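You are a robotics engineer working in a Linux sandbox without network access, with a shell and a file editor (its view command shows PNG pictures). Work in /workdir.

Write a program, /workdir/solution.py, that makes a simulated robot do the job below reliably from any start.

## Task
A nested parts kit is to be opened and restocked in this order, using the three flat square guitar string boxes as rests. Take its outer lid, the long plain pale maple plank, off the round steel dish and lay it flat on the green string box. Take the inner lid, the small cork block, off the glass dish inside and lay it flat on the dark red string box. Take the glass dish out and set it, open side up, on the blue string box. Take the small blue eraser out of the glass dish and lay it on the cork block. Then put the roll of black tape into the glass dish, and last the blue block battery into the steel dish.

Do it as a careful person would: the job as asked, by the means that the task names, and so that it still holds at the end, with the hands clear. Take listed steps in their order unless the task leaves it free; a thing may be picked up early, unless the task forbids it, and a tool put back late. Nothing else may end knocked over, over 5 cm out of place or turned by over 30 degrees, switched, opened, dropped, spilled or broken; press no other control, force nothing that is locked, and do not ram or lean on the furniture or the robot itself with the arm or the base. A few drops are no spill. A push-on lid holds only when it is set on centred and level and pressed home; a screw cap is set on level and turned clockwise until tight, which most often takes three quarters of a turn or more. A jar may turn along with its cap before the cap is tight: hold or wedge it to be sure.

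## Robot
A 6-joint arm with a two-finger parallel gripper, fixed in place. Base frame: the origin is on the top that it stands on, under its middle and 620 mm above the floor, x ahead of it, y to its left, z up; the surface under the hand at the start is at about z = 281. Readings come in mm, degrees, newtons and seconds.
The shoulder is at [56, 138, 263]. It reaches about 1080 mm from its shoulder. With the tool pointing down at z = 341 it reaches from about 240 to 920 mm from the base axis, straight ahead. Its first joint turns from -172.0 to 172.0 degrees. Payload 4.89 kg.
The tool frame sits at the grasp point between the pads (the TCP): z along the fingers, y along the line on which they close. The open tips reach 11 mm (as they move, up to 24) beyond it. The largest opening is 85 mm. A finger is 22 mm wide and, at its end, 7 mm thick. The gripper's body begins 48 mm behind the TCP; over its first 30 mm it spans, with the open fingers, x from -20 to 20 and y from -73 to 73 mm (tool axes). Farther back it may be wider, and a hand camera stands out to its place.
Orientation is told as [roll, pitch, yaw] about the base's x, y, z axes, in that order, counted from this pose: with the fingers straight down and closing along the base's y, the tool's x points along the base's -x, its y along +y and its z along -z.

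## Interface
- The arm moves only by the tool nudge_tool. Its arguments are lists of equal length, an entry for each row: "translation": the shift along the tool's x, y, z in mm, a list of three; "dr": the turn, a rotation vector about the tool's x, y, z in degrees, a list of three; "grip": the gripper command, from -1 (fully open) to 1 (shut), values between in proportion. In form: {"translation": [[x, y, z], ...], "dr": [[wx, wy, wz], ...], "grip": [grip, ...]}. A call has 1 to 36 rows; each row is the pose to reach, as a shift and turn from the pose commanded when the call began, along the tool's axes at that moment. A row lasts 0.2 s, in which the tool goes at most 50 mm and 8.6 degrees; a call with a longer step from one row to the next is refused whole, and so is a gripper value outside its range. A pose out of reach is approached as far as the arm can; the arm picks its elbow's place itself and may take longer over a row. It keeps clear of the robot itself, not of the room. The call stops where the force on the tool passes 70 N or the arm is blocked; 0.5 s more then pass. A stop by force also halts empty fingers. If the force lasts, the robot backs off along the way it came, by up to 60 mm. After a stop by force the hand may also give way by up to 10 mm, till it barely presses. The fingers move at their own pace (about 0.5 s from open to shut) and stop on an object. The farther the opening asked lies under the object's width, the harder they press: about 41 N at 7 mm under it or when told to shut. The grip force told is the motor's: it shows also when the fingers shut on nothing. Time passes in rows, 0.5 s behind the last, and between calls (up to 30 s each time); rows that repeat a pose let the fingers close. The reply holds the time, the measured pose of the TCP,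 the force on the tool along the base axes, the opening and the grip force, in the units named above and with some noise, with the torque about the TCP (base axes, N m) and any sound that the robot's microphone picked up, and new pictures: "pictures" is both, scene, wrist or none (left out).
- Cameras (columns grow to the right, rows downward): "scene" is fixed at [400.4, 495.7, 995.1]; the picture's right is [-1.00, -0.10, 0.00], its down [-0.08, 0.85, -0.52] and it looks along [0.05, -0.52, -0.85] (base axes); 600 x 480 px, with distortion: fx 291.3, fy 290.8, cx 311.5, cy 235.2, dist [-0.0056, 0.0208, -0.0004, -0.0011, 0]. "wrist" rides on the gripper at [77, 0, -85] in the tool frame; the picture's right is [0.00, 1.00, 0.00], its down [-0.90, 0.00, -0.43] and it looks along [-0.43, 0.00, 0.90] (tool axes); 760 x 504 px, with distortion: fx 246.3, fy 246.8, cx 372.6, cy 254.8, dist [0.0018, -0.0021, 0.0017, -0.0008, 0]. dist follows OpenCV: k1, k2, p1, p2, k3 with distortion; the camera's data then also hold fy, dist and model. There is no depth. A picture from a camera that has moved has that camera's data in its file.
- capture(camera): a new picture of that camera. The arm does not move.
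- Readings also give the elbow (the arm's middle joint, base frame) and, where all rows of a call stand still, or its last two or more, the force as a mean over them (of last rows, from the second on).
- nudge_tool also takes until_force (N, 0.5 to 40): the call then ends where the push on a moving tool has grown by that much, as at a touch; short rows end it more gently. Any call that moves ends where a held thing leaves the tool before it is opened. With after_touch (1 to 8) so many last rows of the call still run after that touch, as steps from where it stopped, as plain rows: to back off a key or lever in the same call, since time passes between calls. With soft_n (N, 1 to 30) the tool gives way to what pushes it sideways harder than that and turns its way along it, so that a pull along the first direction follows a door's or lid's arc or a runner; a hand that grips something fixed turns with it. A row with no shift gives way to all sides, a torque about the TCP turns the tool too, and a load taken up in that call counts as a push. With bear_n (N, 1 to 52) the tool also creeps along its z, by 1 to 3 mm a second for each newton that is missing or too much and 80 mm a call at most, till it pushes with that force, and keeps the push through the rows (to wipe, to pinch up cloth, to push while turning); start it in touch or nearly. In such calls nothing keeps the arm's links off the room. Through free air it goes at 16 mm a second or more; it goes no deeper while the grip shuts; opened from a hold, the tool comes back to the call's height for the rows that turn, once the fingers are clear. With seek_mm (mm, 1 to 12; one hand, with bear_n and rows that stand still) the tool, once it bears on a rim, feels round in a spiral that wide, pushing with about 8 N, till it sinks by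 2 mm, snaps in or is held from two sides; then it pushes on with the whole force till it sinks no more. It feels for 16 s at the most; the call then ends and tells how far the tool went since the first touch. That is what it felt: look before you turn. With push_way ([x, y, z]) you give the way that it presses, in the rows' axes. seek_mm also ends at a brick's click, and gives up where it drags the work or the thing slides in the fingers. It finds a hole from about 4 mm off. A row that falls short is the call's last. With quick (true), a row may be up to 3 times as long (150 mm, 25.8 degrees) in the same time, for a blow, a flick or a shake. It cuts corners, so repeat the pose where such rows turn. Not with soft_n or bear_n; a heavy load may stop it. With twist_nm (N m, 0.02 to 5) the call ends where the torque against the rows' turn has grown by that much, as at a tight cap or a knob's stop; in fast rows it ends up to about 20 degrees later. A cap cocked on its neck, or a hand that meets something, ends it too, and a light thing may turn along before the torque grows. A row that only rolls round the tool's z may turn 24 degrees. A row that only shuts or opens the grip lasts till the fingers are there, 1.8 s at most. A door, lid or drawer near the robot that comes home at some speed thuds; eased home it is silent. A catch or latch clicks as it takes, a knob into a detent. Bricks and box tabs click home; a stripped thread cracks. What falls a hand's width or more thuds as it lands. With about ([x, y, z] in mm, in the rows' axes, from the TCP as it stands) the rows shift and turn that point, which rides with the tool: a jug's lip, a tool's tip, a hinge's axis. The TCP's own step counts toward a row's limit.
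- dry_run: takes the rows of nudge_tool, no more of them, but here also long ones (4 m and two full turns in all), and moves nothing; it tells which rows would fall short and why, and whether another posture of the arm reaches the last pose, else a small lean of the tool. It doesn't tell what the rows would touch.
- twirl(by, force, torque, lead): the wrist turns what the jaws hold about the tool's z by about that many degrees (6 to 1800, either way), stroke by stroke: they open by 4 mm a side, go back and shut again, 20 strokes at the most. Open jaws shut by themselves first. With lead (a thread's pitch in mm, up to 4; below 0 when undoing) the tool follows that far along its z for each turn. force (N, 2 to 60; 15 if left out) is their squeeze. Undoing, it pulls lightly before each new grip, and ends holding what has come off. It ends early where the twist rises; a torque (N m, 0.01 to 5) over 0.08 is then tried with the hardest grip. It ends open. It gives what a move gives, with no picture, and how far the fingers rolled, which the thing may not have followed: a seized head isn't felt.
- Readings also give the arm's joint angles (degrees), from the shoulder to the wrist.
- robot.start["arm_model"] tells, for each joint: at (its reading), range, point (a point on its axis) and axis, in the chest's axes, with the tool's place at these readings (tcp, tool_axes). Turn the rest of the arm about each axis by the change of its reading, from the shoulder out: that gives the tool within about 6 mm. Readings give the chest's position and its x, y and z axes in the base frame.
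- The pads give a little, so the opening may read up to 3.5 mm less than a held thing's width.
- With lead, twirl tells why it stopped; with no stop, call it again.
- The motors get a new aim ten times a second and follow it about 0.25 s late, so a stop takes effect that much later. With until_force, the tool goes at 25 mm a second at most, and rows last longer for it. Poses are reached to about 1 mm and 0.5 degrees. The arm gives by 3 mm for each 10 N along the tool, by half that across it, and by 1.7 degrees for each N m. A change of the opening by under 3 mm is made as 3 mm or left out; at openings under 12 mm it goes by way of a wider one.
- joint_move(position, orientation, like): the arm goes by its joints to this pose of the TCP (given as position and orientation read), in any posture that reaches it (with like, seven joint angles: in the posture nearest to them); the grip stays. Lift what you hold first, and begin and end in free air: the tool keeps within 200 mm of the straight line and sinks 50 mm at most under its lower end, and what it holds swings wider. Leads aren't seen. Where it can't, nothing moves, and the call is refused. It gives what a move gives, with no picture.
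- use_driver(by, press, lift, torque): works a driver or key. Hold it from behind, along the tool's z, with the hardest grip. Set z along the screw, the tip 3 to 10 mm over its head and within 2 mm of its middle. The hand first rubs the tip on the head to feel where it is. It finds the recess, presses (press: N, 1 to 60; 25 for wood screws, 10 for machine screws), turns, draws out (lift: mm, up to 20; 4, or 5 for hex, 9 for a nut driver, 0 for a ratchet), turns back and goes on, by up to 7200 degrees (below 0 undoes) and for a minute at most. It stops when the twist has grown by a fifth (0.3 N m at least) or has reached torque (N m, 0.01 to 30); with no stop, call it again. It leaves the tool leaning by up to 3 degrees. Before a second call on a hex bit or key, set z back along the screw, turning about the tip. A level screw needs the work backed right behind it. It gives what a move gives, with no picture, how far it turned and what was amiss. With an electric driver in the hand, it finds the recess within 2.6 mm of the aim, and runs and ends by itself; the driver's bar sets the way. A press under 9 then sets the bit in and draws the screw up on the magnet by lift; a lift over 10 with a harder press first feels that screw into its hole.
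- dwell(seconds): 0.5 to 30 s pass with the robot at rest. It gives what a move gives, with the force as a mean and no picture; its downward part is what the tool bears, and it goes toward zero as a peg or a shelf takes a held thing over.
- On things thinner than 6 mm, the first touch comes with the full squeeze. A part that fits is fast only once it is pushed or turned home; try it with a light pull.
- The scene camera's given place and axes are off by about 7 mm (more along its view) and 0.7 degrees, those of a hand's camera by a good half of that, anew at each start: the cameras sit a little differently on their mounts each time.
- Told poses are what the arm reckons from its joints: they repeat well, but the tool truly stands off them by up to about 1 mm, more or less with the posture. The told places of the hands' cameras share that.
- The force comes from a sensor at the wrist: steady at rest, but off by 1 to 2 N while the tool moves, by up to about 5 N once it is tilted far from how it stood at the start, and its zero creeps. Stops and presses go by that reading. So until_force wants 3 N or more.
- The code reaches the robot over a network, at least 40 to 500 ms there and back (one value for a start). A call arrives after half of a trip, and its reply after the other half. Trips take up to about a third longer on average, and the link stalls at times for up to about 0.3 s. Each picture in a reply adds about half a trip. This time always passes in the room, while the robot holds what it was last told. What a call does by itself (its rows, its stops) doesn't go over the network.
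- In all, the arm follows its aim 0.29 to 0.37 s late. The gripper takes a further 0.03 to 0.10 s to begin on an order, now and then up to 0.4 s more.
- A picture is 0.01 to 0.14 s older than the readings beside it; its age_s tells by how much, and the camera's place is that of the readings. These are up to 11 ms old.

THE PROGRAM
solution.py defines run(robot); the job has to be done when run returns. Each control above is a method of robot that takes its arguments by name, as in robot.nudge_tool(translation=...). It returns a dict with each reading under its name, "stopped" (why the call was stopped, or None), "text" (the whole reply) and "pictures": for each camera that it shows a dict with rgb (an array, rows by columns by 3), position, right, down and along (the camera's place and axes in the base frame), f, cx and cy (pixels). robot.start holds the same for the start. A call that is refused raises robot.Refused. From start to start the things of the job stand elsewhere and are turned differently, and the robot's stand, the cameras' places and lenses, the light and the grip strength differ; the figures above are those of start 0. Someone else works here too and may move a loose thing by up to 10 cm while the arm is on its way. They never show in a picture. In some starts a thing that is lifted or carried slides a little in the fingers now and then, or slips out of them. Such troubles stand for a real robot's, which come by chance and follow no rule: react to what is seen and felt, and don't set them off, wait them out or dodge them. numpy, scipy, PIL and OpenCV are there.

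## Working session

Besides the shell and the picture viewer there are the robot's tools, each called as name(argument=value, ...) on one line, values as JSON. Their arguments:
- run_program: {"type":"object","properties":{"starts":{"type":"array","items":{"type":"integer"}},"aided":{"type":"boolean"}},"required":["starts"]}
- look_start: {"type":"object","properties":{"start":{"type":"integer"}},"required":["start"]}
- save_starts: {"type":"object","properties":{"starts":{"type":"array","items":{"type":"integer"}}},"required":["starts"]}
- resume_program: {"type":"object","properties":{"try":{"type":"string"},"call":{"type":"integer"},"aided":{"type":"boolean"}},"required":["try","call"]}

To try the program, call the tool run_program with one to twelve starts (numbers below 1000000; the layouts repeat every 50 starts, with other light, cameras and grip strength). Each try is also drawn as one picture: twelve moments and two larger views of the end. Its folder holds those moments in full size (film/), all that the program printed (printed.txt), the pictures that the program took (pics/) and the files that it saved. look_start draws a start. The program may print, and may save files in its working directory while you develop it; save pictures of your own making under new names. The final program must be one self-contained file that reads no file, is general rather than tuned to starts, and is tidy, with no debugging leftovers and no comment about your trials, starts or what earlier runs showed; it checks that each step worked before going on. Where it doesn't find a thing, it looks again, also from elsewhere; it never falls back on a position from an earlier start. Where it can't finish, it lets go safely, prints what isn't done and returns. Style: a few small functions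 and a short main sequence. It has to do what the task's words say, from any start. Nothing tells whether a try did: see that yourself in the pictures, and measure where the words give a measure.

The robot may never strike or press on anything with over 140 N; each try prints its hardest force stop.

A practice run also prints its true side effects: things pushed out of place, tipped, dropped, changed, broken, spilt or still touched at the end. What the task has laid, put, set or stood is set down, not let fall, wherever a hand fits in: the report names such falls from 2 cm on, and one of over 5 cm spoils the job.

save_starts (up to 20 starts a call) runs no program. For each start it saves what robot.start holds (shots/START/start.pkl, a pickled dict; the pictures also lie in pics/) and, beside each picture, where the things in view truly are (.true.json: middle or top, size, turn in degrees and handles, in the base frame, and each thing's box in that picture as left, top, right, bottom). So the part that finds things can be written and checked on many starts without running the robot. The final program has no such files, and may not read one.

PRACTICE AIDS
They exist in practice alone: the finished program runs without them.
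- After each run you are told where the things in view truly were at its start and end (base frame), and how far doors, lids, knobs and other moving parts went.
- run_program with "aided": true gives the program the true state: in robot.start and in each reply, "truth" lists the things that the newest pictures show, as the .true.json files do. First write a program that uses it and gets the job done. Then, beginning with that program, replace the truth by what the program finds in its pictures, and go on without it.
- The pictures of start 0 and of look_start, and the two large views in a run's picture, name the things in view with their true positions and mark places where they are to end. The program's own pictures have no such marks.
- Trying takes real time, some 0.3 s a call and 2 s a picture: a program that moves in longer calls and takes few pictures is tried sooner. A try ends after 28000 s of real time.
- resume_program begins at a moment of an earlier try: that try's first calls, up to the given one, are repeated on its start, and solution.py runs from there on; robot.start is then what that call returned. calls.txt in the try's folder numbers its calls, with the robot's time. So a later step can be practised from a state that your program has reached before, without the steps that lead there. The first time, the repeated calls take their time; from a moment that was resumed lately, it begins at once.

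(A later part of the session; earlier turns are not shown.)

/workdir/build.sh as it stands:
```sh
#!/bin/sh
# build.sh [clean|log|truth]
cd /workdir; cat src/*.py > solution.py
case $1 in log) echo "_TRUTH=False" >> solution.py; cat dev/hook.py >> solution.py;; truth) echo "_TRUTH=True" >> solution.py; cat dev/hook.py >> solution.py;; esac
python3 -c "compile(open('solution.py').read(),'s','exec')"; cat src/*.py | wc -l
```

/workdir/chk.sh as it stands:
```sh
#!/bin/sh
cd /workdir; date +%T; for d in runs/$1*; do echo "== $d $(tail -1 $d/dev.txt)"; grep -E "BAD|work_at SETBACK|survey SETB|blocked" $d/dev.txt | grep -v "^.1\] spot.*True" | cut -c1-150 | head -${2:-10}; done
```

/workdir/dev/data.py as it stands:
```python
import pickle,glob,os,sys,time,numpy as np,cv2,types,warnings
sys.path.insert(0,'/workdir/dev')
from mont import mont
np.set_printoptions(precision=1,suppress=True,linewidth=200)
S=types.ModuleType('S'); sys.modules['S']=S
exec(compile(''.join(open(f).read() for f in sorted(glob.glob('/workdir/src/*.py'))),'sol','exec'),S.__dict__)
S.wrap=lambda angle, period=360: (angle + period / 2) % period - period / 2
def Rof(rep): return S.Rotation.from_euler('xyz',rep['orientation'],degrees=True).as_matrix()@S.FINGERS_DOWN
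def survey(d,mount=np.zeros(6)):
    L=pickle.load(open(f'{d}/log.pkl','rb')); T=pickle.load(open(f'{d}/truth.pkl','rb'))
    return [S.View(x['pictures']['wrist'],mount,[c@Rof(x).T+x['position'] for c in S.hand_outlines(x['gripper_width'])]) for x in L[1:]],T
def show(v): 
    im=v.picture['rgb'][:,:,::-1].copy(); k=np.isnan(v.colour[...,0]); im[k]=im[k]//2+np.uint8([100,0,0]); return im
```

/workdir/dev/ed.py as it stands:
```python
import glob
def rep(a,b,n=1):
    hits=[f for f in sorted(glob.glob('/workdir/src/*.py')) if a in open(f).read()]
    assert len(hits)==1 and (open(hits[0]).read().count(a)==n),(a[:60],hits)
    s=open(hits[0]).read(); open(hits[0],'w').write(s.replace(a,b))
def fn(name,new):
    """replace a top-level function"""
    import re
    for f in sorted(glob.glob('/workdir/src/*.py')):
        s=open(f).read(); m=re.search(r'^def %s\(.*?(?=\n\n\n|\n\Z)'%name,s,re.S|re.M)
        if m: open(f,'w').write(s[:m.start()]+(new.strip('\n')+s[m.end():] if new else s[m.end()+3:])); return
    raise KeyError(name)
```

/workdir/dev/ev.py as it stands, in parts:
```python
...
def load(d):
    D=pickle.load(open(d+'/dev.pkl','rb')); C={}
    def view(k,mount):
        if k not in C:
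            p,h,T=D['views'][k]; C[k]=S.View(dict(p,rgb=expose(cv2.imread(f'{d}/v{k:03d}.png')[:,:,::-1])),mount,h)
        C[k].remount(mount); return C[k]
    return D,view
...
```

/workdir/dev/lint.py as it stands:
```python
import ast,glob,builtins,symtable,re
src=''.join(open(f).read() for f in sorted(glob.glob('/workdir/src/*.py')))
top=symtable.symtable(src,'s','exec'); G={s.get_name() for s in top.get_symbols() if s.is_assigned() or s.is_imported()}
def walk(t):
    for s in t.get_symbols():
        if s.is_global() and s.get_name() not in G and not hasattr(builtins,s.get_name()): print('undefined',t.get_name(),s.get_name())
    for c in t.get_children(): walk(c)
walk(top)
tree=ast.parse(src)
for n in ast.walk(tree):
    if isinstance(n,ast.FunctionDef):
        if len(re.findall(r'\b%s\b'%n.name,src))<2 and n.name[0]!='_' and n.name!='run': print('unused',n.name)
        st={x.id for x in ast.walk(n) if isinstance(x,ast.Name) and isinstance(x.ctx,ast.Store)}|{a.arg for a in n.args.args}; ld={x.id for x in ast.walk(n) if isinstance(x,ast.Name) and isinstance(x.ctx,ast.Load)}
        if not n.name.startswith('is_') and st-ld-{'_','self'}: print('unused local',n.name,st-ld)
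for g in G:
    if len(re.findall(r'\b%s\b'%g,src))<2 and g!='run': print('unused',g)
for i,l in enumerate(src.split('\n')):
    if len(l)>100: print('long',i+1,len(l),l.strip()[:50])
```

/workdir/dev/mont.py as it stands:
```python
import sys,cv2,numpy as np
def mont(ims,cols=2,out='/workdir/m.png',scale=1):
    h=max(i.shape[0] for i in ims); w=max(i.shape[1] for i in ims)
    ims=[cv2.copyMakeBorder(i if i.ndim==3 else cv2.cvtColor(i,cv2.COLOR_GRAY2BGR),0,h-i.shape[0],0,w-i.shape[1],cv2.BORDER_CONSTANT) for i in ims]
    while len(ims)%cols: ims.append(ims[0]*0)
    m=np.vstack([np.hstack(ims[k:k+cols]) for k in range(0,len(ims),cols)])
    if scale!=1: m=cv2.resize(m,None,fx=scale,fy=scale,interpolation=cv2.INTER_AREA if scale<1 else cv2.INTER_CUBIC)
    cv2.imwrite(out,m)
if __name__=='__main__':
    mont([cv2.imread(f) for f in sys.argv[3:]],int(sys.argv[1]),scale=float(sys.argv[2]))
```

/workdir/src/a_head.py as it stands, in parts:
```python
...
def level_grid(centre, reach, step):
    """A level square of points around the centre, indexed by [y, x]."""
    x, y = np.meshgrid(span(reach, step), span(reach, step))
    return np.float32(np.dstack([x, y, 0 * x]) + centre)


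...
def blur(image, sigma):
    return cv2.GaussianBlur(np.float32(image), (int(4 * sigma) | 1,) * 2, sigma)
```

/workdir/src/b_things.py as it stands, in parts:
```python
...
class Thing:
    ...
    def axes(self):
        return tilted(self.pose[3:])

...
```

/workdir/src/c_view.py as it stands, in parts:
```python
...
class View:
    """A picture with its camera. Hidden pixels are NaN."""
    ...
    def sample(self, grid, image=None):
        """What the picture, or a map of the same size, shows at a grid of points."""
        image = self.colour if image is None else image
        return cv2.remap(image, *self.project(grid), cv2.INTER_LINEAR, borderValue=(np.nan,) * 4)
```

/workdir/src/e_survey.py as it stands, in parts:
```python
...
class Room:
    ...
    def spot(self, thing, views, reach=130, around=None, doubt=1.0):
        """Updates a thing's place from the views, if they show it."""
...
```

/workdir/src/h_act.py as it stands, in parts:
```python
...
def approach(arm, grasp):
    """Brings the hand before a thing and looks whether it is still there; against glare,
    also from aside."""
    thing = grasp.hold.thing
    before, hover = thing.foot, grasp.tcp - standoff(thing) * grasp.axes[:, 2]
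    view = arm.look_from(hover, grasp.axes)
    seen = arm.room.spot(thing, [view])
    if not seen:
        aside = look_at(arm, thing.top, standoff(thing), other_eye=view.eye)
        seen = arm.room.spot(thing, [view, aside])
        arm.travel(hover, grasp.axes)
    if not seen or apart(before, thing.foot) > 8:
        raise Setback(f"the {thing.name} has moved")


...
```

View /workdir/m.png

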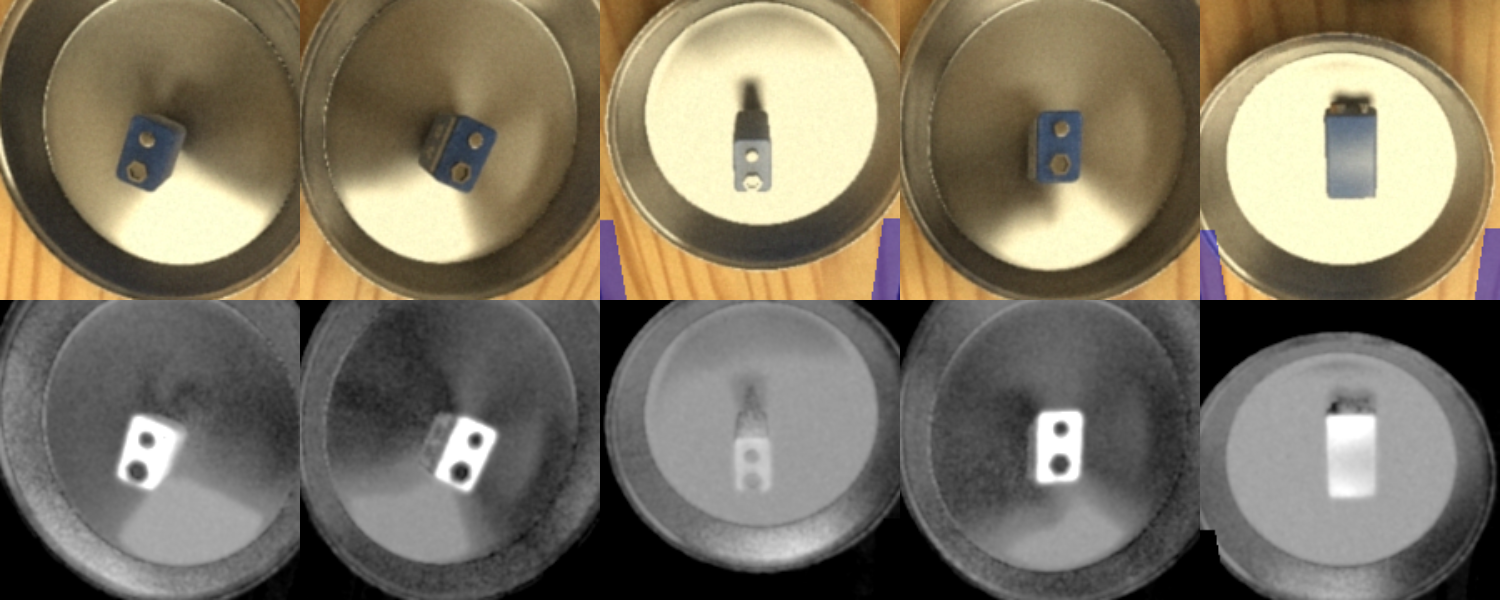

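```bash
cd /workdir/dev && python3 - <<'E'
from ed import *
rep('''        seen = arm.room.spot(thing, [view, aside])
''','''        seen = arm.room.spot(thing, [view, aside], doubt=0.75)
''')
E
python3 - <<'E'
import json,numpy as np,glob
R=[]
for k in range(40):
    T={}
    for n in (k,k+50,k+100,k+150,k+200):
        for c in ('scene','wrist'):
            for t in json.load(open(f'/workdir/shots/{n}/pics/000_{c}.true.json'))['things']: T[t['name']]=t
    o=[k]
    for n in ('block battery','black insulating tape','maple blank'):
        c=T[n]['centre'] if n in T else [0,0,0]; o+=[c[:2],round(np.hypot(*c[:2]))]
    R.append(o)
for o in sorted(R,key=lambda o:-max(o[2],o[4]))[:8]: print(o)
E
cat ../src/g_plan.py
```

```text
[25, [748.0, 952.0], 1211, [500.0, 750.0], 901, [339.0, 622.0], 708]
[34, [1098.0, 198.0], 1116, [943.0, 34.0], 944, [680.0, 200.0], 709]
[35, [1100.0, 159.0], 1111, [864.0, 78.0], 868, [680.0, 150.0], 696]
[29, [1108.0, -14.0], 1108, [865.0, 3.0], 865, [680.0, 200.0], 709]
[31, [1101.0, -16.0], 1101, [886.0, 33.0], 887, [680.0, 200.0], 709]
[27, [1078.0, 214.0], 1099, [845.0, -20.0], 845, [680.0, 200.0], 709]
[6, [1057.0, -2.0], 1057, [916.0, -5.0], 916, [680.0, 200.0], 709]
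[36, [1052.0, -6.0], 1052, [968.0, -27.0], 968, [680.0, 150.0], 696]
# ---------------------------------------------------------------- planning

@dataclass
class Plan:
    """A tool pose that takes or leaves a thing; the price tells how awkward it is."""
    price: float = np.inf
    tcp: np.ndarray = None
    axes: np.ndarray = None
    hold: Hold = None
    thing: Thing = None

    def __lt__(self, other):
        return self.price < other.price


def crowding(gap):
    return np.where(gap < 2.5, np.inf, 90 * ramp(gap, 16, 0) ** 2)


def cheapest(room, tcp, axes, cost, shape, but=()):
    """The price and index of the best among those tool poses that the arm can take."""
    wrist, excess = tcp - HAND_LENGTH * axes[..., 2], overreach(room, tcp, axes[..., 2])
    twist = abs(spin(tcp, axes))
    allowed = ((excess < 0) & (twist < 172) & (apart(wrist, SHOULDER) > 230)
               & (room.off_board(wrist) > WRIST_ROOM)
               & (room.off_board(wrist - RETREAT * axes[..., 2]) > WRIST_ROOM))
    cost = np.where(allowed, cost + 0.03 * twist + 8 * ramp(excess, -38, 0), np.inf)
    best = (np.inf, 0)
    for i in np.argsort(cost)[:1400]:
        if cost[i] >= best[0]:
            break
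        best = min(best, (cost[i] + crowding(room.gap(shape @ axes[i].T + tcp[i], but).min()), i))
    return best


def leaning_poses(point, aims, yaw):
    """Tool poses that have the point at one of the aims in the tool frame, and their costs."""
    choices = lattice(span(56, 7), span(56, 7), span(180, 30))
    axes = tilted(choices + yaw * UP) @ FINGERS_DOWN
    cost = 0.3 * length(choices * LEVEL) + 0.06 * abs(choices[:, 2])
    return (np.vstack([point - axes @ aim for aim in aims]), np.tile(axes, (len(aims), 1, 1)),
            np.tile(cost, len(aims)))


def plan_look(room, point, distance, yaw, other_eye=None):
    """A pose that shows the point from as nearly above as may be, well beside the other eye."""
    aims = lattice([35, 65], span(distance / 3, distance / 3), distance + np.array([0, 60, 150]))
    tcp, axes, cost = leaning_poses(point, aims, yaw)
    rays = tcp + axes @ CAMERA - point
    cost += 0.08 * length(rays) + 0.5 * abs(angle_between(rays, UP) - 8)
    if other_eye is not None:
        cost += 30 * ramp(angle_between(rays, other_eye - point), 26, 0)
    cost[tcp[:, 2] < room.bench + 90] = np.inf
    price, i = cheapest(room, tcp, axes, cost, hand_points(WIDE_OPEN, 0))
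    return Plan(price, tcp[i], axes[i])


def grasp_choices(thing, side, pitch, by_wall):
    """Rows of ways to stray from the plain grasp: twisted, rolled, shifted along or across
    a small thing, shy of the full depth where the fingers lean far out, and flipped."""
    small, lean = thing.size[0] < 50, abs(pitch) - length(thing.tilt)
    askew = small * np.interp(thing.size[0], [26, 36], [45, 20])
    return lattice(span(180, 10) if thing.bore else span(askew, 5),
                   [0] if by_wall else span(12, 6),
                   span(2, 1) * max(thing.size[side > 0] / 4, 5) if small and lean < 20 else [0],
                   [0, -4.5, 4.5] if small and lean < 20 else [0],
                   np.arange(0, 0.8, 0.08) if lean > 45 else [0], [0, 180])


def plan_grasp(room, thing, side, pitch, by_wall):
    """The best grasp with that pitch, across the thing's width (side 0) or length (side 90)."""
    width = thing.size[0] / 2 - thing.bore if by_wall else thing.size[side == 0]
    opening = min(width + (16 if by_wall or width < 12 else 22), WIDE_OPEN)
    twist, roll, along, across, shy, flip = grasp_choices(thing, side, pitch, by_wall).T
    jaws = thing.axes @ attitude(np.c_[side + twist, roll, 0 * roll])
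    tool = turn([0, pitch, 0]) @ turn(flip[:, None] * UP) @ FINGERS_DOWN
    corner, slant = 11 * abs(np.sin(np.radians(pitch))), abs(np.sin(np.radians(roll)))
    rise = np.maximum(thing.size[2] - thing.bite,
                      min(3, thing.size[2] / 4) + corner + (opening / 2 + 7) * slant)
    depth = thing.size[2] - rise + corner / 2 - slant * width / 2
    wall = np.full(len(rise), by_wall * (thing.bore + width / 2))
    tips = np.c_[along + tool[:, 0, 2] * depth / 2, wall, rise]
    tcp = tips - (fingertip(width) + shy * depth)[:, None] * tool[..., 2]
    cost = (abs(twist) * (not thing.bore) + 2 * abs(roll) + abs(pitch) * (2 if by_wall else 0.3)
            + 3 * abs(along) + 8 * abs(across) + 20 * shy + 100 * shy ** 2 + side / 30)
    cost[depth < 0.6 * min(thing.bite, thing.size[2] - 1)] = np.inf
    for failed in thing.failed_grasps:
        cost += 20 * ramp(length(turn_vector(failed.T @ jaws @ tool)), 30, 0)
    pivot = (rise + thing.size[2])[:, None] / 2 * UP
    places = (thing.foot + pivot @ thing.axes.T + across[:, None] * jaws[..., 1]
              + np.einsum("nij,nj->ni", jaws, tcp - pivot))
    price, i = cheapest(room, places, jaws @ tool, cost, hand_points(opening, width), [thing])
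    opening += 0 if thing.bore else 0.15 * abs(twist[i])
    hold = Hold(thing, -tcp[i] @ tool[i], tool[i].T @ turn(-side * UP), width, opening)
    return Plan(price, places[i], jaws[i] @ tool[i], hold)


def resting_places(room, thing, target, reach, but=()):
    """Rows of x, y, z, yaw and cost: where on the target the thing has room."""
    offsets = lattice(span(reach, reach / 8), span(reach, reach / 8), [0])
    feet = target.seat(thing) + offsets[length(offsets) <= reach]
    rows = []
    for swing in span(93, 3) if thing.size[0] > 150 else span(180, 15):
        points = thing.body()[0] @ turn((thing.yaw + swing) * UP).T + feet[:, None]
        sunk = points + (1 - min(3, target.size[2])) * UP
        gap = np.minimum(room.gap(sunk, [thing, target, *but]), target.gap(points + UP)).min(1)
        cost = crowding(gap) + 0.8 * apart(feet, target.foot) + 0.03 * abs(swing)
        rows.append(np.c_[feet, np.full(len(feet), thing.yaw + swing), cost][np.isfinite(cost)])
    return np.vstack(rows)


def plan_set_down(room, hold, places):
    """The best of the places for this hold. Near the board, a plank goes down edge first."""
    if not len(places):
        return Plan()
    index, roll = lattice(range(len(places)), span(26, 2) if hold.width > 60 else [0]).T
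    places = places[index.astype(int)]
    flat = turn(places[:, 3:4] * UP)
    rolled = attitude(np.c_[places[:, 3], roll, 0 * roll])
    edge = -np.sign(roll)[:, None] * hold.width / 2
    axes = rolled @ hold.axes.T
    tcp = places[:, :3] + edge * (flat - rolled)[..., 1] - axes @ hold.foot
    price, i = cheapest(room, tcp, axes, places[:, 4] + 0.2 * abs(roll) + 0.03 * roll ** 2,
                        hand_points(hold.parting, hold.width), [hold.thing])
    return Plan(price, tcp[i], axes[i], hold,
                replace(hold.thing, foot=places[i, :3], yaw=places[i, 3]))


def plan_move(room, thing, target, reach=0, but=()):
    """The grasp and set-down that are best together; the latter bears the whole price."""
    by_wall = bool(thing.bore) and room.kit.glass in (thing, target)
    places = resting_places(room, thing, target, reach + target.size[1] / 5, but)
    steepest = 6 + length(thing.tilt) if by_wall else 30 if thing.size[0] > 60 else 60
    grasps = [plan_grasp(room, thing, side, pitch, by_wall) for pitch in span(steepest, 6)
              for side in ([0, 90] if thing.size[0] < 50 else [0])]
    best = (Plan(), Plan())
    for grasp in sorted(grasps):
        if grasp.price + places[:, 4].min(initial=np.inf) < best[1].price:
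            set_down = plan_set_down(room, grasp.hold, places)
            set_down.price += grasp.price
            best = (grasp, set_down) if set_down < best[1] else best
    return best


def way_out(room, thing):
    """The short level shift on which a hemmed-in thing gains most room."""
    ways = 30 * heading(np.arange(0, 360, 15))
    swept = thing.hull() + UP + np.multiply.outer([0.25, 0.5, 0.75, 1], ways[:, None])
    return ways[room.gap(swept, [thing]).min(2).sum(0).argmax()]


def free_patch(room, thing):
    """A bare patch of the bench for the thing, within easy reach and out of the plank's way."""
    points = np.float64(room.grid)
    handy = ((room.off_board(points) > WRIST_ROOM + 40) & (abs(apart(points, SHOULDER) - 600) < 210)
             & (apart(points, room.kit.green.foot) > 220))
    bare = ndimage.distance_transform_edt(np.pad(room.bare, 1))[1:-1, 1:-1] * room.CELL
    clear = np.minimum(room.gap(points + UP, [thing]), bare).clip(0, max(55, 0.55 * thing.size[0]))
    merit = clear - 0.04 * apart(points, thing.foot)
    return Thing("bench", (20, 20, 0), foot=points[handy][merit[handy].argmax()])
```

```bash
cd /workdir && ./build.sh log && python3 dev/lint.py
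```

```text
1344
undefined top self
```

run_program(starts=[53,60,64,65,67,70,72,78,82,88,89,107], aided=true)

```text
start 53: the program ran to its end; ended at 491 s after 215 calls; force stops 0; side effects: none; picture: runs/041_start53/film.png
truly, at the start (base frame, mm): maple blank middle [250.0, -680.0, 342.0], turned 90.0 degrees; green string box middle [89.0, -616.0, 286.0], turned -11.0 degrees; red string box middle [456.0, -724.0, 286.0], turned 66.0 degrees; glass dish middle [250.0, -680.0, 307.0], turned 90.0 degrees; blue string box middle [310.0, -491.0, 286.0], turned -12.0 degrees; black insulating tape middle [207.0, -836.0, 290.0], turned -11.0 degrees; block battery middle [17.0, -848.0, 305.0], turned 17.0 degrees; steel parts dish middle [250.0, -680.0, 302.0], turned 90.0 degrees; kitchen scale tare button middle [136.0, -305.0, 300.0], slid to -0.0 (shut 0.0, open 2.0); kitchen scale middle [50.0, -360.0, 290.0], turned 90.0 degrees
truly, at the end (base frame, mm): maple blank middle [89.0, -616.0, 301.0], turned 87.0 degrees; green string box middle [89.0, -616.0, 286.0], turned -11.0 degrees; cork sanding block middle [454.0, -724.0, 296.0], turned 105.0 degrees; red string box middle [456.0, -724.0, 286.0], turned 66.0 degrees; glass dish middle [307.0, -492.0, 302.0], turned 103.0 degrees; blue string box middle [310.0, -491.0, 286.0], turned -12.0 degrees; blue fret eraser middle [454.0, -724.0, 304.0], turned 104.0 degrees; black insulating tape middle [311.0, -494.0, 303.0], turned 19.0 degrees; block battery middle [249.0, -680.0, 319.0], turned 89.0 degrees; steel parts dish middle [250.0, -680.0, 302.0], turned 90.0 degrees; kitchen scale tare button middle [136.0, -305.0, 300.0], slid to -0.0 (shut 0.0, open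 2.0); kitchen scale middle [50.0, -360.0, 290.0], turned 90.0 degrees; lab beaker middle [-20.0, -515.0, 329.0], turned 90.0 degrees
truly, parts that move: kitchen scale tare button slides from 0 (shut) to 2 (open) mm: -0 at the start, -0 to -0 on the way, -0 at the end; red pliers handle turns from 0 (shut) to 32 (open) degrees: -0 at the start, -0 to -0 on the way, -0 at the end; white jig wire turns from -8 (shut) to 22 (open) degrees: 12 at the start, 12 to 12 on the way, 12 at the end

start 60: the program ran to its end; ended at 483 s after 215 calls; force stops 0; side effects: none; picture: runs/041_start60/film.png
truly, at the start (base frame, mm): maple blank middle [680.0, 200.0, 342.0], turned 180.0 degrees; green string box middle [702.0, -41.0, 286.0], turned 111.0 degrees; red string box middle [521.0, 305.0, 286.0], turned -95.0 degrees; glass dish middle [680.0, 200.0, 307.0], turned 180.0 degrees; blue string box middle [366.0, 331.0, 286.0], turned 150.0 degrees; black insulating tape middle [829.0, 96.0, 290.0], turned 43.0 degrees; block battery middle [930.0, 12.0, 305.0], turned -75.0 degrees; steel parts dish middle [680.0, 200.0, 302.0], turned 180.0 degrees; kitchen scale tare button middle [305.0, 86.0, 300.0], slid to -0.0 (shut 0.0, open 2.0)
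truly, at the end (base frame, mm): cork sanding block middle [521.0, 305.0, 296.0], turned -165.0 degrees; red string box middle [521.0, 305.0, 286.0], turned -95.0 degrees; glass dish middle [367.0, 329.0, 302.0], turned -149.0 degrees; blue string box middle [366.0, 331.0, 286.0], turned 150.0 degrees; blue fret eraser middle [521.0, 305.0, 304.0], turned -148.0 degrees; black insulating tape middle [365.0, 333.0, 303.0], turned 71.0 degrees; steel parts dish middle [680.0, 200.0, 302.0], turned 180.0 degrees; kitchen scale tare button middle [305.0, 86.0, 300.0], slid to -0.0 (shut 0.0, open 2.0)
truly, parts that move: kitchen scale tare button slides from 0 (shut) to 2 (open) mm: -0 at the start, -0 to -0 on the way, -0 at the end; red pliers handle turns from 0 (shut) to 32 (open) degrees: -0 at the start, -0 to -0 on the way, -0 at the end; white jig wire turns from -8 (shut) to 22 (open) degrees: 12 at the start, 12 to 12 on the way, 12 at the end

start 64: the program ran to its end; ended at 510 s after 212 calls; force stops 0; side effects: none; picture: runs/041_start64/film.png
truly, at the start (base frame, mm): maple blank middle [680.0, 200.0, 342.0], turned 180.0 degrees; green string box middle [673.0, 0.0, 286.0], turned 140.0 degrees; red string box middle [733.0, 357.0, 286.0], turned 66.0 degrees; glass dish middle [680.0, 200.0, 307.0], turned 180.0 degrees; blue string box middle [515.0, 294.0, 286.0], turned -121.0 degrees; black insulating tape middle [909.0, 166.0, 290.0], turned -178.0 degrees; block battery middle [910.0, -61.0, 305.0], turned 130.0 degrees; steel parts dish middle [680.0, 200.0, 302.0], turned 180.0 degrees; kitchen scale tare button middle [305.0, 86.0, 300.0], slid to -0.0 (shut 0.0, open 2.0); kitchen scale middle [360.0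, 0.0, 290.0], turned 180.0 degrees
truly, at the end (base frame, mm): maple blank middle [674.0, 1.0, 301.0], turned 171.0 degrees; green string box middle [673.0, 0.0, 285.0], turned 141.0 degrees; cork sanding block middle [733.0, 358.0, 296.0], turned -165.0 degrees; red string box middle [733.0, 357.0, 286.0], turned 66.0 degrees; glass dish middle [516.0, 293.0, 302.0], turned -166.0 degrees; blue string box middle [515.0, 294.0, 286.0], turned -121.0 degrees; blue fret eraser middle [733.0, 358.0, 304.0], turned -167.0 degrees; black insulating tape middle [514.0, 297.0, 303.0], turned -103.0 degrees; block battery middle [681.0, 201.0, 319.0], turned 85.0 degrees; steel parts dish middle [680.0, 200.0, 302.0], turned 180.0 degrees; yellow polishing cloth middle [907.0, 297.0, 283.0], its own corners [[966.0, 387.0, 282.0], [815.0, 358.0, 283.0], [853.0, 210.0, 284.0], [999.0, 237.0, 283.0]], 97% lying open; kitchen scale tare button middle [305.0, 86.0, 300.0], slid to -0.0 (shut 0.0, open 2.0)
truly, parts that move: kitchen scale tare button slides from 0 (shut) to 2 (open) mm: -0 at the start, -0 to -0 on the way, -0 at the end; white jig wire turns from -8 (shut) to 22 (open) degrees: 12 at the start, 12 to 12 on the way, 12 at the end; red pliers handle turns from 0 (shut) to 32 (open) degrees: -0 at the start, -0 to -0 on the way, -0 at the end

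start 65: the program ran to its end; ended at 487 s after 212 calls; force stops 0; side effects: none; picture: runs/041_start65/film.png
truly, at the start (base frame, mm): maple blank middle [680.0, 200.0, 342.0], turned 180.0 degrees; green string box middle [909.0, -38.0, 286.0], turned 3.0 degrees; red string box middle [668.0, 362.0, 286.0], turned 155.0 degrees; glass dish middle [680.0, 200.0, 307.0], turned 180.0 degrees; blue string box middle [527.0, 213.0, 286.0], turned -25.0 degrees; black insulating tape middle [807.0, 80.0, 290.0], turned -109.0 degrees; block battery middle [960.0, 142.0, 305.0], turned -100.0 degrees; steel parts dish middle [680.0, 200.0, 302.0], turned 180.0 degrees; lab beaker middle [515.0, -70.0, 329.0], turned 180.0 degrees; kitchen scale middle [360.0, 0.0, 290.0], turned 180.0 degrees; kitchen scale tare button middle [305.0, 86.0, 300.0], slid to -0.0 (shut 0.0, open 2.0)
truly, at the end (base frame, mm): maple blank middle [909.0, -31.0, 301.0], turned -165.0 degrees; green string box middle [909.0, -38.0, 285.0], turned 3.0 degrees; cork sanding block middle [670.0, 362.0, 296.0], turned -165.0 degrees; red string box middle [668.0, 362.0, 286.0], turned 155.0 degrees; glass dish middle [528.0, 212.0, 302.0], turned 164.0 degrees; blue string box middle [527.0, 213.0, 286.0], turned -25.0 degrees; blue fret eraser middle [670.0, 362.0, 304.0], turned -166.0 degrees; black insulating tape middle [527.0, 216.0, 303.0], turned -80.0 degrees; block battery middle [678.0, 199.0, 319.0], turned -88.0 degrees; steel parts dish middle [680.0, 200.0, 302.0], turned 180.0 degrees; kitchen scale tare button middle [305.0, 86.0, 300.0], slid to -0.0 (shut 0.0, open 2.0); kitchen scale middle [360.0, 0.0, 290.0], turned 180.0 degrees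; lab beaker middle [515.0, -70.0, 329.0], turned 180.0 degrees
truly, parts that move: kitchen scale tare button slides from 0 (shut) to 2 (open) mm: -0 at the start, -0 to -0 on the way, -0 at the end; white jig wire turns from -8 (shut) to 22 (open) degrees: 12 at the start, 12 to 12 on the way, 12 at the end; red pliers handle turns from 0 (shut) to 32 (open) degrees: -0 at the start, -0 to -0 on the way, -0 at the end

start 67: the program ran to its end; ended at 507 s after 215 calls; force stops 0; side effects: none; picture: runs/041_start67/film.png
truly, at the start (base frame, mm): maple blank middle [680.0, 200.0, 342.0], turned 180.0 degrees; green string box middle [769.0, -74.0, 286.0], turned 70.0 degrees; red string box middle [663.0, 359.0, 286.0], turned 78.0 degrees; glass dish middle [680.0, 200.0, 307.0], turned 180.0 degrees; blue string box middle [404.0, 352.0, 286.0], turned -104.0 degrees; black insulating tape middle [834.0, 49.0, 290.0], turned -134.0 degrees; block battery middle [794.0, 281.0, 305.0], turned -106.0 degrees; steel parts dish middle [680.0, 200.0, 302.0], turned 180.0 degrees; lab beaker middle [515.0, -70.0, 329.0], turned 180.0 degrees; kitchen scale middle [360.0, 0.0, 290.0], turned 180.0 degrees; kitchen scale tare button middle [305.0, 86.0, 300.0], slid to -0.0 (shut 0.0, open 2.0)
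truly, at the end (base frame, mm): maple blank middle [770.0, -53.0, 301.0], turned 168.0 degrees; green string box middle [769.0, -74.0, 285.0], turned 70.0 degrees; cork sanding block middle [664.0, 359.0, 296.0], turned -165.0 degrees; red string box middle [663.0, 359.0, 286.0], turned 78.0 degrees; glass dish middle [404.0, 351.0, 302.0], turned 178.0 degrees; blue string box middle [404.0, 352.0, 286.0], turned -104.0 degrees; blue fret eraser middle [663.0, 358.0, 304.0], turned -166.0 degrees; black insulating tape middle [403.0, 347.0, 303.0], turned -136.0 degrees; block battery middle [682.0, 199.0, 319.0], turned -156.0 degrees; steel parts dish middle [680.0, 200.0, 302.0], turned 180.0 degrees
truly, parts that move: kitchen scale tare button slides from 0 (shut) to 2 (open) mm: -0 at the start, -0 to -0 on the way, -0 at the end; white jig wire turns from -8 (shut) to 22 (open) degrees: 12 at the start, 12 to 12 on the way, 12 at the end; red pliers handle turns from 0 (shut) to 32 (open) degrees: -0 at the start, -0 to -0 on the way, -0 at the end

start 70: the program ran to its end; ended at 453 s after 213 calls; force stops 0; side effects: none; picture: runs/041_start70/film.png
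truly, at the start (base frame, mm): maple blank middle [250.0, -680.0, 342.0], turned 90.0 degrees; green string box middle [-8.0, -805.0, 286.0], turned -97.0 degrees; red string box middle [418.0, -718.0, 286.0], turned 34.0 degrees; glass dish middle [250.0, -680.0, 307.0], turned 90.0 degrees; blue string box middle [243.0, -492.0, 286.0], turned -120.0 degrees; black insulating tape middle [196.0, -809.0, 290.0], turned -101.0 degrees; block battery middle [91.0, -931.0, 305.0], turned 151.0 degrees; steel parts dish middle [250.0, -680.0, 302.0], turned 90.0 degrees; kitchen scale tare button middle [136.0, -305.0, 300.0], slid to -0.0 (shut 0.0, open 2.0); kitchen scale middle [50.0, -360.0, 290.0], turned 90.0 degrees; lab beaker middle [-20.0, -515.0, 329.0], turned 90.0 degrees
truly, at the end (base frame, mm): maple blank middle [10.0, -808.0, 301.0], turned 69.0 degrees; green string box middle [-8.0, -805.0, 286.0], turned -97.0 degrees; cork sanding block middle [418.0, -717.0, 296.0], turned 105.0 degrees; red string box middle [418.0, -718.0, 286.0], turned 34.0 degrees; glass dish middle [245.0, -493.0, 302.0], turned 90.0 degrees; blue string box middle [243.0, -492.0, 286.0], turned -120.0 degrees; blue fret eraser middle [420.0, -718.0, 304.0], turned 104.0 degrees; black insulating tape middle [241.0, -494.0, 303.0], turned -101.0 degrees; block battery middle [250.0, -680.0, 319.0], turned -179.0 degrees; steel parts dish middle [250.0, -680.0, 302.0], turned 90.0 degrees; kitchen scale tare button middle [136.0, -305.0, 300.0], slid to -0.0 (shut 0.0, open 2.0); kitchen scale middle [50.0, -360.0, 290.0], turned 90.0 degrees; lab beaker middle [-20.0, -515.0, 329.0], turned 90.0 degrees
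truly, parts that move: kitchen scale tare button slides from 0 (shut) to 2 (open) mm: -0 at the start, -0 to -0 on the way, -0 at the end; red pliers handle turns from 0 (shut) to 32 (open) degrees: -0 at the start, -0 to -0 on the way, -0 at the end; white jig wire turns from -8 (shut) to 22 (open) degrees: 12 at the start, 12 to 12 on the way, 12 at the end

start 72: the program ran to its end; ended at 438 s after 212 calls; force stops 0; side effects: none; picture: runs/041_start72/film.png
truly, at the start (base frame, mm): maple blank middle [680.0, 200.0, 342.0], turned 180.0 degrees; green string box middle [822.0, -52.0, 286.0], turned 65.0 degrees; red string box middle [705.0, 361.0, 286.0], turned -104.0 degrees; glass dish middle [680.0, 200.0, 307.0], turned 180.0 degrees; blue string box middle [505.0, 392.0, 286.0], turned 176.0 degrees; black insulating tape middle [928.0, 177.0, 290.0], turned -101.0 degrees; block battery middle [976.0, 14.0, 305.0], turned -30.0 degrees; steel parts dish middle [680.0, 200.0, 302.0], turned 180.0 degrees; kitchen scale tare button middle [305.0, 86.0, 300.0], slid to -0.0 (shut 0.0, open 2.0); kitchen scale middle [360.0, 0.0, 290.0], turned 180.0 degrees
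truly, at the end (base frame, mm): maple blank middle [823.0, -36.0, 301.0], turned 174.0 degrees; cork sanding block middle [705.0, 361.0, 296.0], turned 180.0 degrees; red string box middle [705.0, 361.0, 286.0], turned -104.0 degrees; glass dish middle [504.0, 392.0, 302.0], turned -153.0 degrees; blue string box middle [505.0, 392.0, 286.0], turned 176.0 degrees; blue fret eraser middle [705.0, 361.0, 304.0], turned -152.0 degrees; black insulating tape middle [502.0, 397.0, 303.0], turned -51.0 degrees; steel parts dish middle [680.0, 200.0, 302.0], turned -180.0 degrees
truly, parts that move: kitchen scale tare button slides from 0 (shut) to 2 (open) mm: -0 at the start, -0 to -0 on the way, -0 at the end; white jig wire turns from -8 (shut) to 22 (open) degrees: 12 at the start, 12 to 12 on the way, 12 at the end; red pliers handle turns from 0 (shut) to 32 (open) degrees: -0 at the start, -0 to -0 on the way, -0 at the end

start 78: the program ran to its end; ended at 597 s after 255 calls; force stops 0; side effects: none; picture: runs/041_start78/film.png
truly, at the start (base frame, mm): maple blank middle [680.0, 200.0, 342.0], turned 180.0 degrees; green string box middle [527.0, 69.0, 286.0], turned -80.0 degrees; red string box middle [751.0, 394.0, 286.0], turned -162.0 degrees; glass dish middle [680.0, 200.0, 307.0], turned 180.0 degrees; blue string box middle [610.0, 387.0, 286.0], turned -178.0 degrees; black insulating tape middle [957.0, 28.0, 290.0], turned -112.0 degrees; block battery middle [861.0, 93.0, 305.0], turned 17.0 degrees; steel parts dish middle [680.0, 200.0, 302.0], turned 180.0 degrees; lab beaker middle [515.0, -70.0, 329.0], turned 180.0 degrees; kitchen scale middle [360.0, 0.0, 290.0], turned 180.0 degrees; kitchen scale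 tare button middle [305.0, 86.0, 300.0], slid to -0.0 (shut 0.0, open 2.0)
truly, at the end (base frame, mm): maple blank middle [527.0, 68.0, 301.0], turned 123.0 degrees; green string box middle [527.0, 69.0, 285.0], turned -80.0 degrees; cork sanding block middle [752.0, 394.0, 296.0], turned -165.0 degrees; red string box middle [751.0, 394.0, 286.0], turned -162.0 degrees; glass dish middle [610.0, 387.0, 302.0], turned 120.0 degrees; blue string box middle [610.0, 387.0, 286.0], turned -178.0 degrees; blue fret eraser middle [753.0, 392.0, 304.0], turned 165.0 degrees; black insulating tape middle [608.0, 390.0, 303.0], turned -53.0 degrees; block battery middle [676.0, 197.0, 319.0], turned 18.0 degrees; steel parts dish middle [680.0, 200.0, 302.0], turned 180.0 degrees; yellow polishing cloth middle [907.0, 297.0, 283.0], its own corners [[966.0, 387.0, 282.0], [815.0, 358.0, 283.0], [853.0, 210.0, 284.0], [999.0, 237.0, 283.0]], 97% lying open
truly, parts that move: kitchen scale tare button slides from 0 (shut) to 2 (open) mm: -0 at the start, -0 to -0 on the way, -0 at the end; red pliers handle turns from 0 (shut) to 32 (open) degrees: -0 at the start, -0 to -0 on the way, -0 at the end; white jig wire turns from -8 (shut) to 22 (open) degrees: 12 at the start, 12 to 12 on the way, 12 at the end
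Setback: the battery slipped out of the fingers.

start 82: the program ran to its end; ended at 457 s after 212 calls; force stops 0; side effects: none; picture: runs/041_start82/film.png
truly, at the start (base frame, mm): maple blank middle [680.0, 200.0, 342.0], turned 180.0 degrees; green string box middle [657.0, -42.0, 286.0], turned 41.0 degrees; red string box middle [694.0, 367.0, 286.0], turned 140.0 degrees; glass dish middle [680.0, 200.0, 307.0], turned 180.0 degrees; blue string box middle [388.0, 281.0, 286.0], turned 163.0 degrees; black insulating tape middle [846.0, 55.0, 290.0], turned 132.0 degrees; block battery middle [763.0, 61.0, 305.0], turned -12.0 degrees; steel parts dish middle [680.0, 200.0, 302.0], turned 180.0 degrees; kitchen scale tare button middle [305.0, 86.0, 300.0], slid to -0.0 (shut 0.0, open 2.0); kitchen scale middle [360.0, 0.0, 290.0], turned 180.0 degrees
truly, at the end (base frame, mm): maple blank middle [659.0, -36.0, 301.0], turned 156.0 degrees; green string box middle [657.0, -42.0, 285.0], turned 41.0 degrees; cork sanding block middle [694.0, 366.0, 296.0], turned -165.0 degrees; red string box middle [694.0, 367.0, 286.0], turned 140.0 degrees; glass dish middle [388.0, 282.0, 302.0], turned -120.0 degrees; blue string box middle [388.0, 281.0, 286.0], turned 163.0 degrees; blue fret eraser middle [694.0, 367.0, 304.0], turned -134.0 degrees; black insulating tape middle [388.0, 278.0, 303.0], turned 133.0 degrees; block battery middle [675.0, 199.0, 319.0], turned -6.0 degrees; steel parts dish middle [680.0, 200.0, 302.0], turned 180.0 degrees; kitchen scale tare button middle [305.0, 86.0, 300.0], slid to -0.0 (shut 0.0, open 2.0); kitchen scale middle [360.0, 0.0, 290.0], turned 180.0 degrees; lab beaker middle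 [515.0, -70.0, 329.0], turned 180.0 degrees
truly, parts that move: kitchen scale tare button slides from 0 (shut) to 2 (open) mm: -0 at the start, -0 to -0 on the way, -0 at the end; red pliers handle turns from 0 (shut) to 32 (open) degrees: -0 at the start, -0 to -0 on the way, -0 at the end; white jig wire turns from -8 (shut) to 22 (open) degrees: 12 at the start, 12 to 12 on the way, 12 at the end

start 88: the program ran to its end; ended at 483 s after 232 calls; force stops 0; side effects: none; picture: runs/041_start88/film.png
truly, at the start (base frame, mm): maple blank middle [250.0, -680.0, 342.0], turned 90.0 degrees; green string box middle [-18.0, -676.0, 286.0], turned -119.0 degrees; red string box middle [399.0, -585.0, 286.0], turned -12.0 degrees; glass dish middle [250.0, -680.0, 307.0], turned 90.0 degrees; blue string box middle [294.0, -384.0, 286.0], turned -72.0 degrees; black insulating tape middle [62.0, -846.0, 290.0], turned 16.0 degrees; block battery middle [232.0, -981.0, 305.0], turned -82.0 degrees; steel parts dish middle [250.0, -680.0, 302.0], turned 90.0 degrees; kitchen scale tare button middle [136.0, -305.0, 300.0], slid to -0.0 (shut 0.0, open 2.0); kitchen scale middle [50.0, -360.0, 290.0], turned 90.0 degrees; lab beaker middle [-20.0, -515.0, 329.0], turned 90.0 degrees
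truly, at the end (base frame, mm): maple blank middle [11.0, -684.0, 301.0], turned 69.0 degrees; green string box middle [12.0, -683.0, 286.0], turned -122.0 degrees; cork sanding block middle [400.0, -586.0, 296.0], turned 90.0 degrees; red string box middle [399.0, -585.0, 286.0], turned -12.0 degrees; glass dish middle [295.0, -387.0, 302.0], turned 105.0 degrees; blue string box middle [294.0, -384.0, 286.0], turned -72.0 degrees; blue fret eraser middle [401.0, -586.0, 304.0], turned 105.0 degrees; black insulating tape middle [291.0, -385.0, 303.0], turned 18.0 degrees; block battery middle [250.0, -679.0, 319.0], turned -78.0 degrees; steel parts dish middle [250.0, -680.0, 302.0], turned 90.0 degrees; kitchen scale tare button middle [136.0, -305.0, 300.0], slid to -0.0 (shut 0.0, open 2.0); kitchen scale middle [50.0, -360.0, 290.0], turned 90.0 degrees
truly, parts that move: kitchen scale tare button slides from 0 (shut) to 2 (open) mm: -0 at the start, -0 to -0 on the way, -0 at the end; white jig wire turns from -8 (shut) to 22 (open) degrees: 12 at the start, 12 to 12 on the way, 12 at the end; red pliers handle turns from 0 (shut) to 32 (open) degrees: -0 at the start, -0 to -0 on the way, -0 at the end

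start 89: the program ran to its end; ended at 459 s after 213 calls; force stops 0; side effects: none; picture: runs/041_start89/film.png
truly, at the start (base frame, mm): maple blank middle [680.0, 200.0, 342.0], turned 180.0 degrees; green string box middle [728.0, 45.0, 286.0], turned 82.0 degrees; red string box middle [744.0, 405.0, 286.0], turned -13.0 degrees; glass dish middle [680.0, 200.0, 307.0], turned 180.0 degrees; blue string box middle [438.0, 211.0, 286.0], turned -75.0 degrees; black insulating tape middle [895.0, 37.0, 290.0], turned -44.0 degrees; block battery middle [1012.0, 16.0, 305.0], turned 40.0 degrees; steel parts dish middle [680.0, 200.0, 302.0], turned 180.0 degrees; kitchen scale tare button middle [305.0, 86.0, 300.0], slid to -0.0 (shut 0.0, open 2.0)
truly, at the end (base frame, mm): maple blank middle [729.0, 44.0, 301.0], turned -156.0 degrees; green string box middle [728.0, 45.0, 285.0], turned 82.0 degrees; cork sanding block middle [745.0, 405.0, 296.0], turned -165.0 degrees; red string box middle [744.0, 405.0, 286.0], turned -13.0 degrees; glass dish middle [438.0, 211.0, 302.0], turned -167.0 degrees; blue string box middle [438.0, 211.0, 286.0], turned -75.0 degrees; blue fret eraser middle [744.0, 404.0, 304.0], turned -167.0 degrees; black insulating tape middle [440.0, 206.0, 303.0], turned -9.0 degrees; block battery middle [681.0, 199.0, 319.0], turned 85.0 degrees; steel parts dish middle [680.0, 200.0, 302.0], turned 180.0 degrees; kitchen scale tare button middle [305.0, 86.0, 300.0], slid to -0.0 (shut 0.0, open 2.0); kitchen scale middle [360.0, 0.0, 290.0], turned 180.0 degrees; lab beaker middle [515.0, -70.0, 329.0], turned 180.0 degrees
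truly, parts that move: kitchen scale tare button slides from 0 (shut) to 2 (open) mm: -0 at the start, -0 to -0 on the way, -0 at the end; red pliers handle turns from 0 (shut) to 32 (open) degrees: -0 at the start, -0 to -0 on the way, -0 at the end; white jig wire turns from -8 (shut) to 22 (open) degrees: 12 at the start, 12 to 12 on the way, 12 at the end

start 107: the program ran to its end; ended at 492 s after 217 calls; force stops 0; side effects: none; picture: runs/041_start107/film.png
truly, at the start (base frame, mm): maple blank middle [680.0, 200.0, 342.0], turned 180.0 degrees; green string box middle [716.0, 45.0, 286.0], turned -33.0 degrees; red string box middle [671.0, 373.0, 286.0], turned 94.0 degrees; glass dish middle [680.0, 200.0, 307.0], turned 180.0 degrees; blue string box middle [363.0, 285.0, 286.0], turned 177.0 degrees; black insulating tape middle [856.0, 11.0, 290.0], turned -77.0 degrees; block battery middle [926.0, 28.0, 305.0], turned 20.0 degrees; steel parts dish middle [680.0, 200.0, 302.0], turned 180.0 degrees; kitchen scale tare button middle [305.0, 86.0, 300.0], slid to -0.0 (shut 0.0, open 2.0); kitchen scale middle [360.0, 0.0, 290.0], turned 180.0 degrees; lab beaker middle [515.0, -70.0, 329.0], turned 180.0 degrees
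truly, at the end (base frame, mm): maple blank middle [717.0, 44.0, 301.0], turned -159.0 degrees; green string box middle [716.0, 45.0, 285.0], turned -33.0 degrees; cork sanding block middle [671.0, 372.0, 296.0], turned -165.0 degrees; red string box middle [671.0, 373.0, 286.0], turned 95.0 degrees; glass dish middle [363.0, 285.0, 302.0], turned -133.0 degrees; blue string box middle [363.0, 285.0, 286.0], turned 177.0 degrees; blue fret eraser middle [672.0, 372.0, 304.0], turned -132.0 degrees; black insulating tape middle [365.0, 281.0, 303.0], turned -2.0 degrees; block battery middle [680.0, 200.0, 319.0], turned 12.0 degrees; steel parts dish middle [680.0, 200.0, 302.0], turned 180.0 degrees; kitchen scale tare button middle [305.0, 86.0, 300.0], slid to -0.0 (shut 0.0, open 2.0); kitchen scale middle [360.0, 0.0, 290.0], turned 180.0 degrees; lab beaker middle [515.0, -70.0, 329.0], turned 180.0 degrees
truly, parts that move: kitchen scale tare button slides from 0 (shut) to 2 (open) mm: -0 at the start, -0 to -0 on the way, -0 at the end; red pliers handle turns from 0 (shut) to 32 (open) degrees: -0 at the start, -0 to -0 on the way, -0 at the end; white jig wire turns from -8 (shut) to 22 (open) degrees: 12 at the start, 12 to 12 on the way, 12 at the end
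```

```bash
cd /workdir && ./chk.sh 041 | grep -v "glass dish 1 False" | cut -c1-150; for k in 60 72; do grep -E "spot (battery|maple)" runs/041_start$k/dev.txt | tail -2; done; grep -l blocked runs/04[01]*/dev.txt; grep -h "heard" runs/04[01]*/dev.txt | cut -c1-20,150-260
```

```text
08:47:08
== runs/041_start107 [217] end clock 491.9 real 801
[1] spot red box 1 False 0.17 None 0 (100, 100, 9) BAD
[3] spot red box 1 True 0.61 [674.6 377.8 281. ] 5 (100, 100, 9) err [3.6 4.8 0. ] yaw 1 tilt 0 BAD
== runs/041_start53 [215] end clock 490.9 real 799
== runs/041_start60 [215] end clock 482.9 real 779
== runs/041_start64 [212] end clock 509.8 real 817
== runs/041_start65 [212] end clock 486.6 real 810
== runs/041_start67 [215] end clock 506.5 real 835
== runs/041_start70 [213] end clock 453.1 real 751
== runs/041_start72 [212] end clock 438.1 real 768
[174] spot battery 1 True 1.07 [977.9  10.5 279.7] 141 (26, 17, 45) err [ 1.9 -3.5 -1.3] yaw -9 tilt 0 BAD
== runs/041_start78 [255] end clock 596.5 real 896
[1] spot green box 1 False 0.35 None 0 (100, 100, 9) BAD
[1] spot red box 1 False 0.22 None 0 (100, 100, 9) BAD
[3] spot green box 1 False 0.28 None 0 (100, 100, 9) BAD
[3] spot red box 1 False 0.11 None 0 (100, 100, 9) BAD
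[5] spot red box 1 False 0.36 None 0 (100, 100, 9) BAD
[7] spot red box 1 True 0.54 [757.8 405.3 281. ] 17 (100, 100, 9) err [ 6.8 11.3  0. ] yaw -1 tilt 0 BAD
[204] work_at SETBACK the battery slipped out of the fingers
== runs/041_start82 [212] end clock 457.1 real 753
== runs/041_start88 [232] end clock 482.8 real 772
[194] spot battery 1 True 0.81 [ 233.8 -984.6  281.1] 99 (26, 17, 45) err [ 1.8 -3.6  0.1] yaw 1 tilt 0 BAD
== runs/041_start89 [213] end clock 458.6 real 752
[194] spot battery 2 True 0.61 [679.7 200.3 294.4] 181 (26, 17, 45) err [-0.3  0.3 -0.6] yaw 8 tilt 0
[198] spot maple plank 2 True 0.79 [704.6 -38.8 289.4] 159 (300, 70, 22) err [-0.4  0.2 -0.6] yaw -0 tilt 0
[191] spot battery 2 True 0.54 [683.5 200.8 293.7] -1 (26, 17, 45) err [ 0.5 -0.2 -1.3] yaw 1 tilt 0
[195] spot maple plank 2 True 0.98 [823.  -36.7 288.7] 174 (300, 70, 22) err [ 0.  -0.7 -1.3] yaw -0 tilt 0
[199]    nudge 20  [ pose is now the measured one {'heard': 'thud'}
```

```bash
cd /workdir/dev && cat > t24.py <<'E'
from data import *
import json
from multiprocessing import Pool
warnings.simplefilter('ignore')
def work(d):
    st=pickle.load(open(d+'/start.pkl','rb'))
    T={t['name']:t for k in ('wrist','scene') for t in json.load(open(f'{d}/pics/000_{k}.true.json'))['things']}
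    c0=np.array([*(T.get('maple blank') or T.get('green string box'))['centre'][:2],281.]); out=[]
    for k in ('scene','wrist'):
        v=S.View(st['pictures'][k])
        rgb=S.blur(v.picture['rgb'],0.8)+6; r,g,b=np.moveaxis(rgb,2,0); cl=r>252
        y=np.where((r>1.3*b)&(r>80),g/b,np.nan)
        med=lambda m: np.median(rgb[m&~cl][::3],0)
        band=lambda u: med((y>0.8*u)&(y<1.38*u))
        aim=v.eye+v.axes[:,2]*(281-v.eye[2])/v.axes[2,2]
        ref=np.nanmedian(v.sample(S.level_grid(c0*[.9,.9,1],220,4),np.where(np.isfinite(y)[...,None],rgb,np.nan).astype('f')).reshape(-1,3),0)
        u=lambda q: np.nanpercentile(y,q)
        W=[med((r>g)&(y>1.2)&(y<2.1)),band(u(50)),band(np.nanmedian(v.sample(S.level_grid(aim,300,5),y))),med(y<1.45*u(25)),med(y<1.35*u(25)),med(y<1.4*u(15))]
        ch=lambda w: np.array([np.log(w[1]/w[0])-0.36*np.log(w[2]/w[0]),np.log(w[2]/w[0])])
        out.append([ch(w)-ch(ref) for w in W])
    return int(d.split('/')[-1]),np.array(out)
if __name__=='__main__':
    cv2.setNumThreads(1)
    with Pool(2) as p: R=p.map(work,glob.glob('/workdir/shots/*'))
    K=[r[0] for r in R]; A=np.array([r[1] for r in R])
    for c in (0,1):
        for j,n in enumerate('old twostep geo q25 q25n q15'.split()):
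            dv=np.nan_to_num(A[:,c,j]); o=np.argsort(-abs(dv[:,1]))
            print(c,n,'rms %.3f %.3f'%tuple(np.sqrt((dv**2).mean(0))),' '.join('%d:%.2f/%.2f'%(K[i],*dv[i]) for i in o[:6]))
E
OMP_NUM_THREADS=1 python3 t24.py
```

```text
0 old rms 0.006 0.024 115:-0.00/-0.10 112:0.03/-0.09 135:-0.02/0.07 60:0.02/-0.06 52:0.00/0.06 201:0.02/-0.06
0 twostep rms 0.011 0.045 78:0.10/-0.37 115:0.06/-0.29 107:0.06/-0.22 105:0.01/-0.10 112:0.03/-0.10 201:0.03/-0.10
0 geo rms 0.005 0.016 177:-0.00/0.06 56:-0.01/0.06 7:-0.00/-0.04 82:-0.00/0.04 161:-0.00/0.04 29:-0.00/0.04
0 q25 rms 0.008 0.036 88:-0.01/0.27 78:0.06/-0.21 52:-0.01/0.14 238:-0.01/0.10 115:-0.00/-0.10 135:-0.03/0.09
0 q25n rms 0.006 0.036 88:0.00/0.32 238:0.01/0.16 52:-0.01/0.14 135:-0.02/0.09 56:-0.01/0.06 177:-0.00/0.06
0 q15 rms 0.005 0.036 88:-0.00/0.30 52:-0.01/0.17 238:-0.00/0.14 135:-0.01/0.11 106:0.00/0.11 126:-0.02/0.07
1 old rms 0.014 0.103 152:0.08/-0.36 66:0.09/-0.34 64:0.04/-0.25 14:-0.03/-0.24 117:0.03/-0.22 20:0.04/-0.22
1 twostep rms 0.029 0.160 203:0.08/-0.48 218:0.10/-0.47 89:0.09/-0.42 20:0.06/-0.42 233:0.09/-0.41 152:0.09/-0.41
1 geo rms 0.015 0.107 203:0.09/-0.49 218:0.10/-0.48 137:0.08/-0.45 20:0.06/-0.43 187:0.07/-0.31 14:-0.03/-0.24
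1 q25 rms 0.015 0.106 152:0.07/-0.33 89:0.07/-0.33 66:0.08/-0.32 64:0.06/-0.31 233:0.05/-0.27 60:0.04/-0.26
1 q25n rms 0.010 0.075 14:-0.04/-0.22 231:0.00/0.20 150:-0.01/-0.16 69:0.02/-0.12 89:0.01/-0.12 152:0.00/-0.12
1 q15 rms 0.009 0.077 14:-0.04/-0.22 231:0.00/0.20 150:-0.01/-0.16 109:-0.00/-0.13 69:0.02/-0.12 89:0.01/-0.12
```

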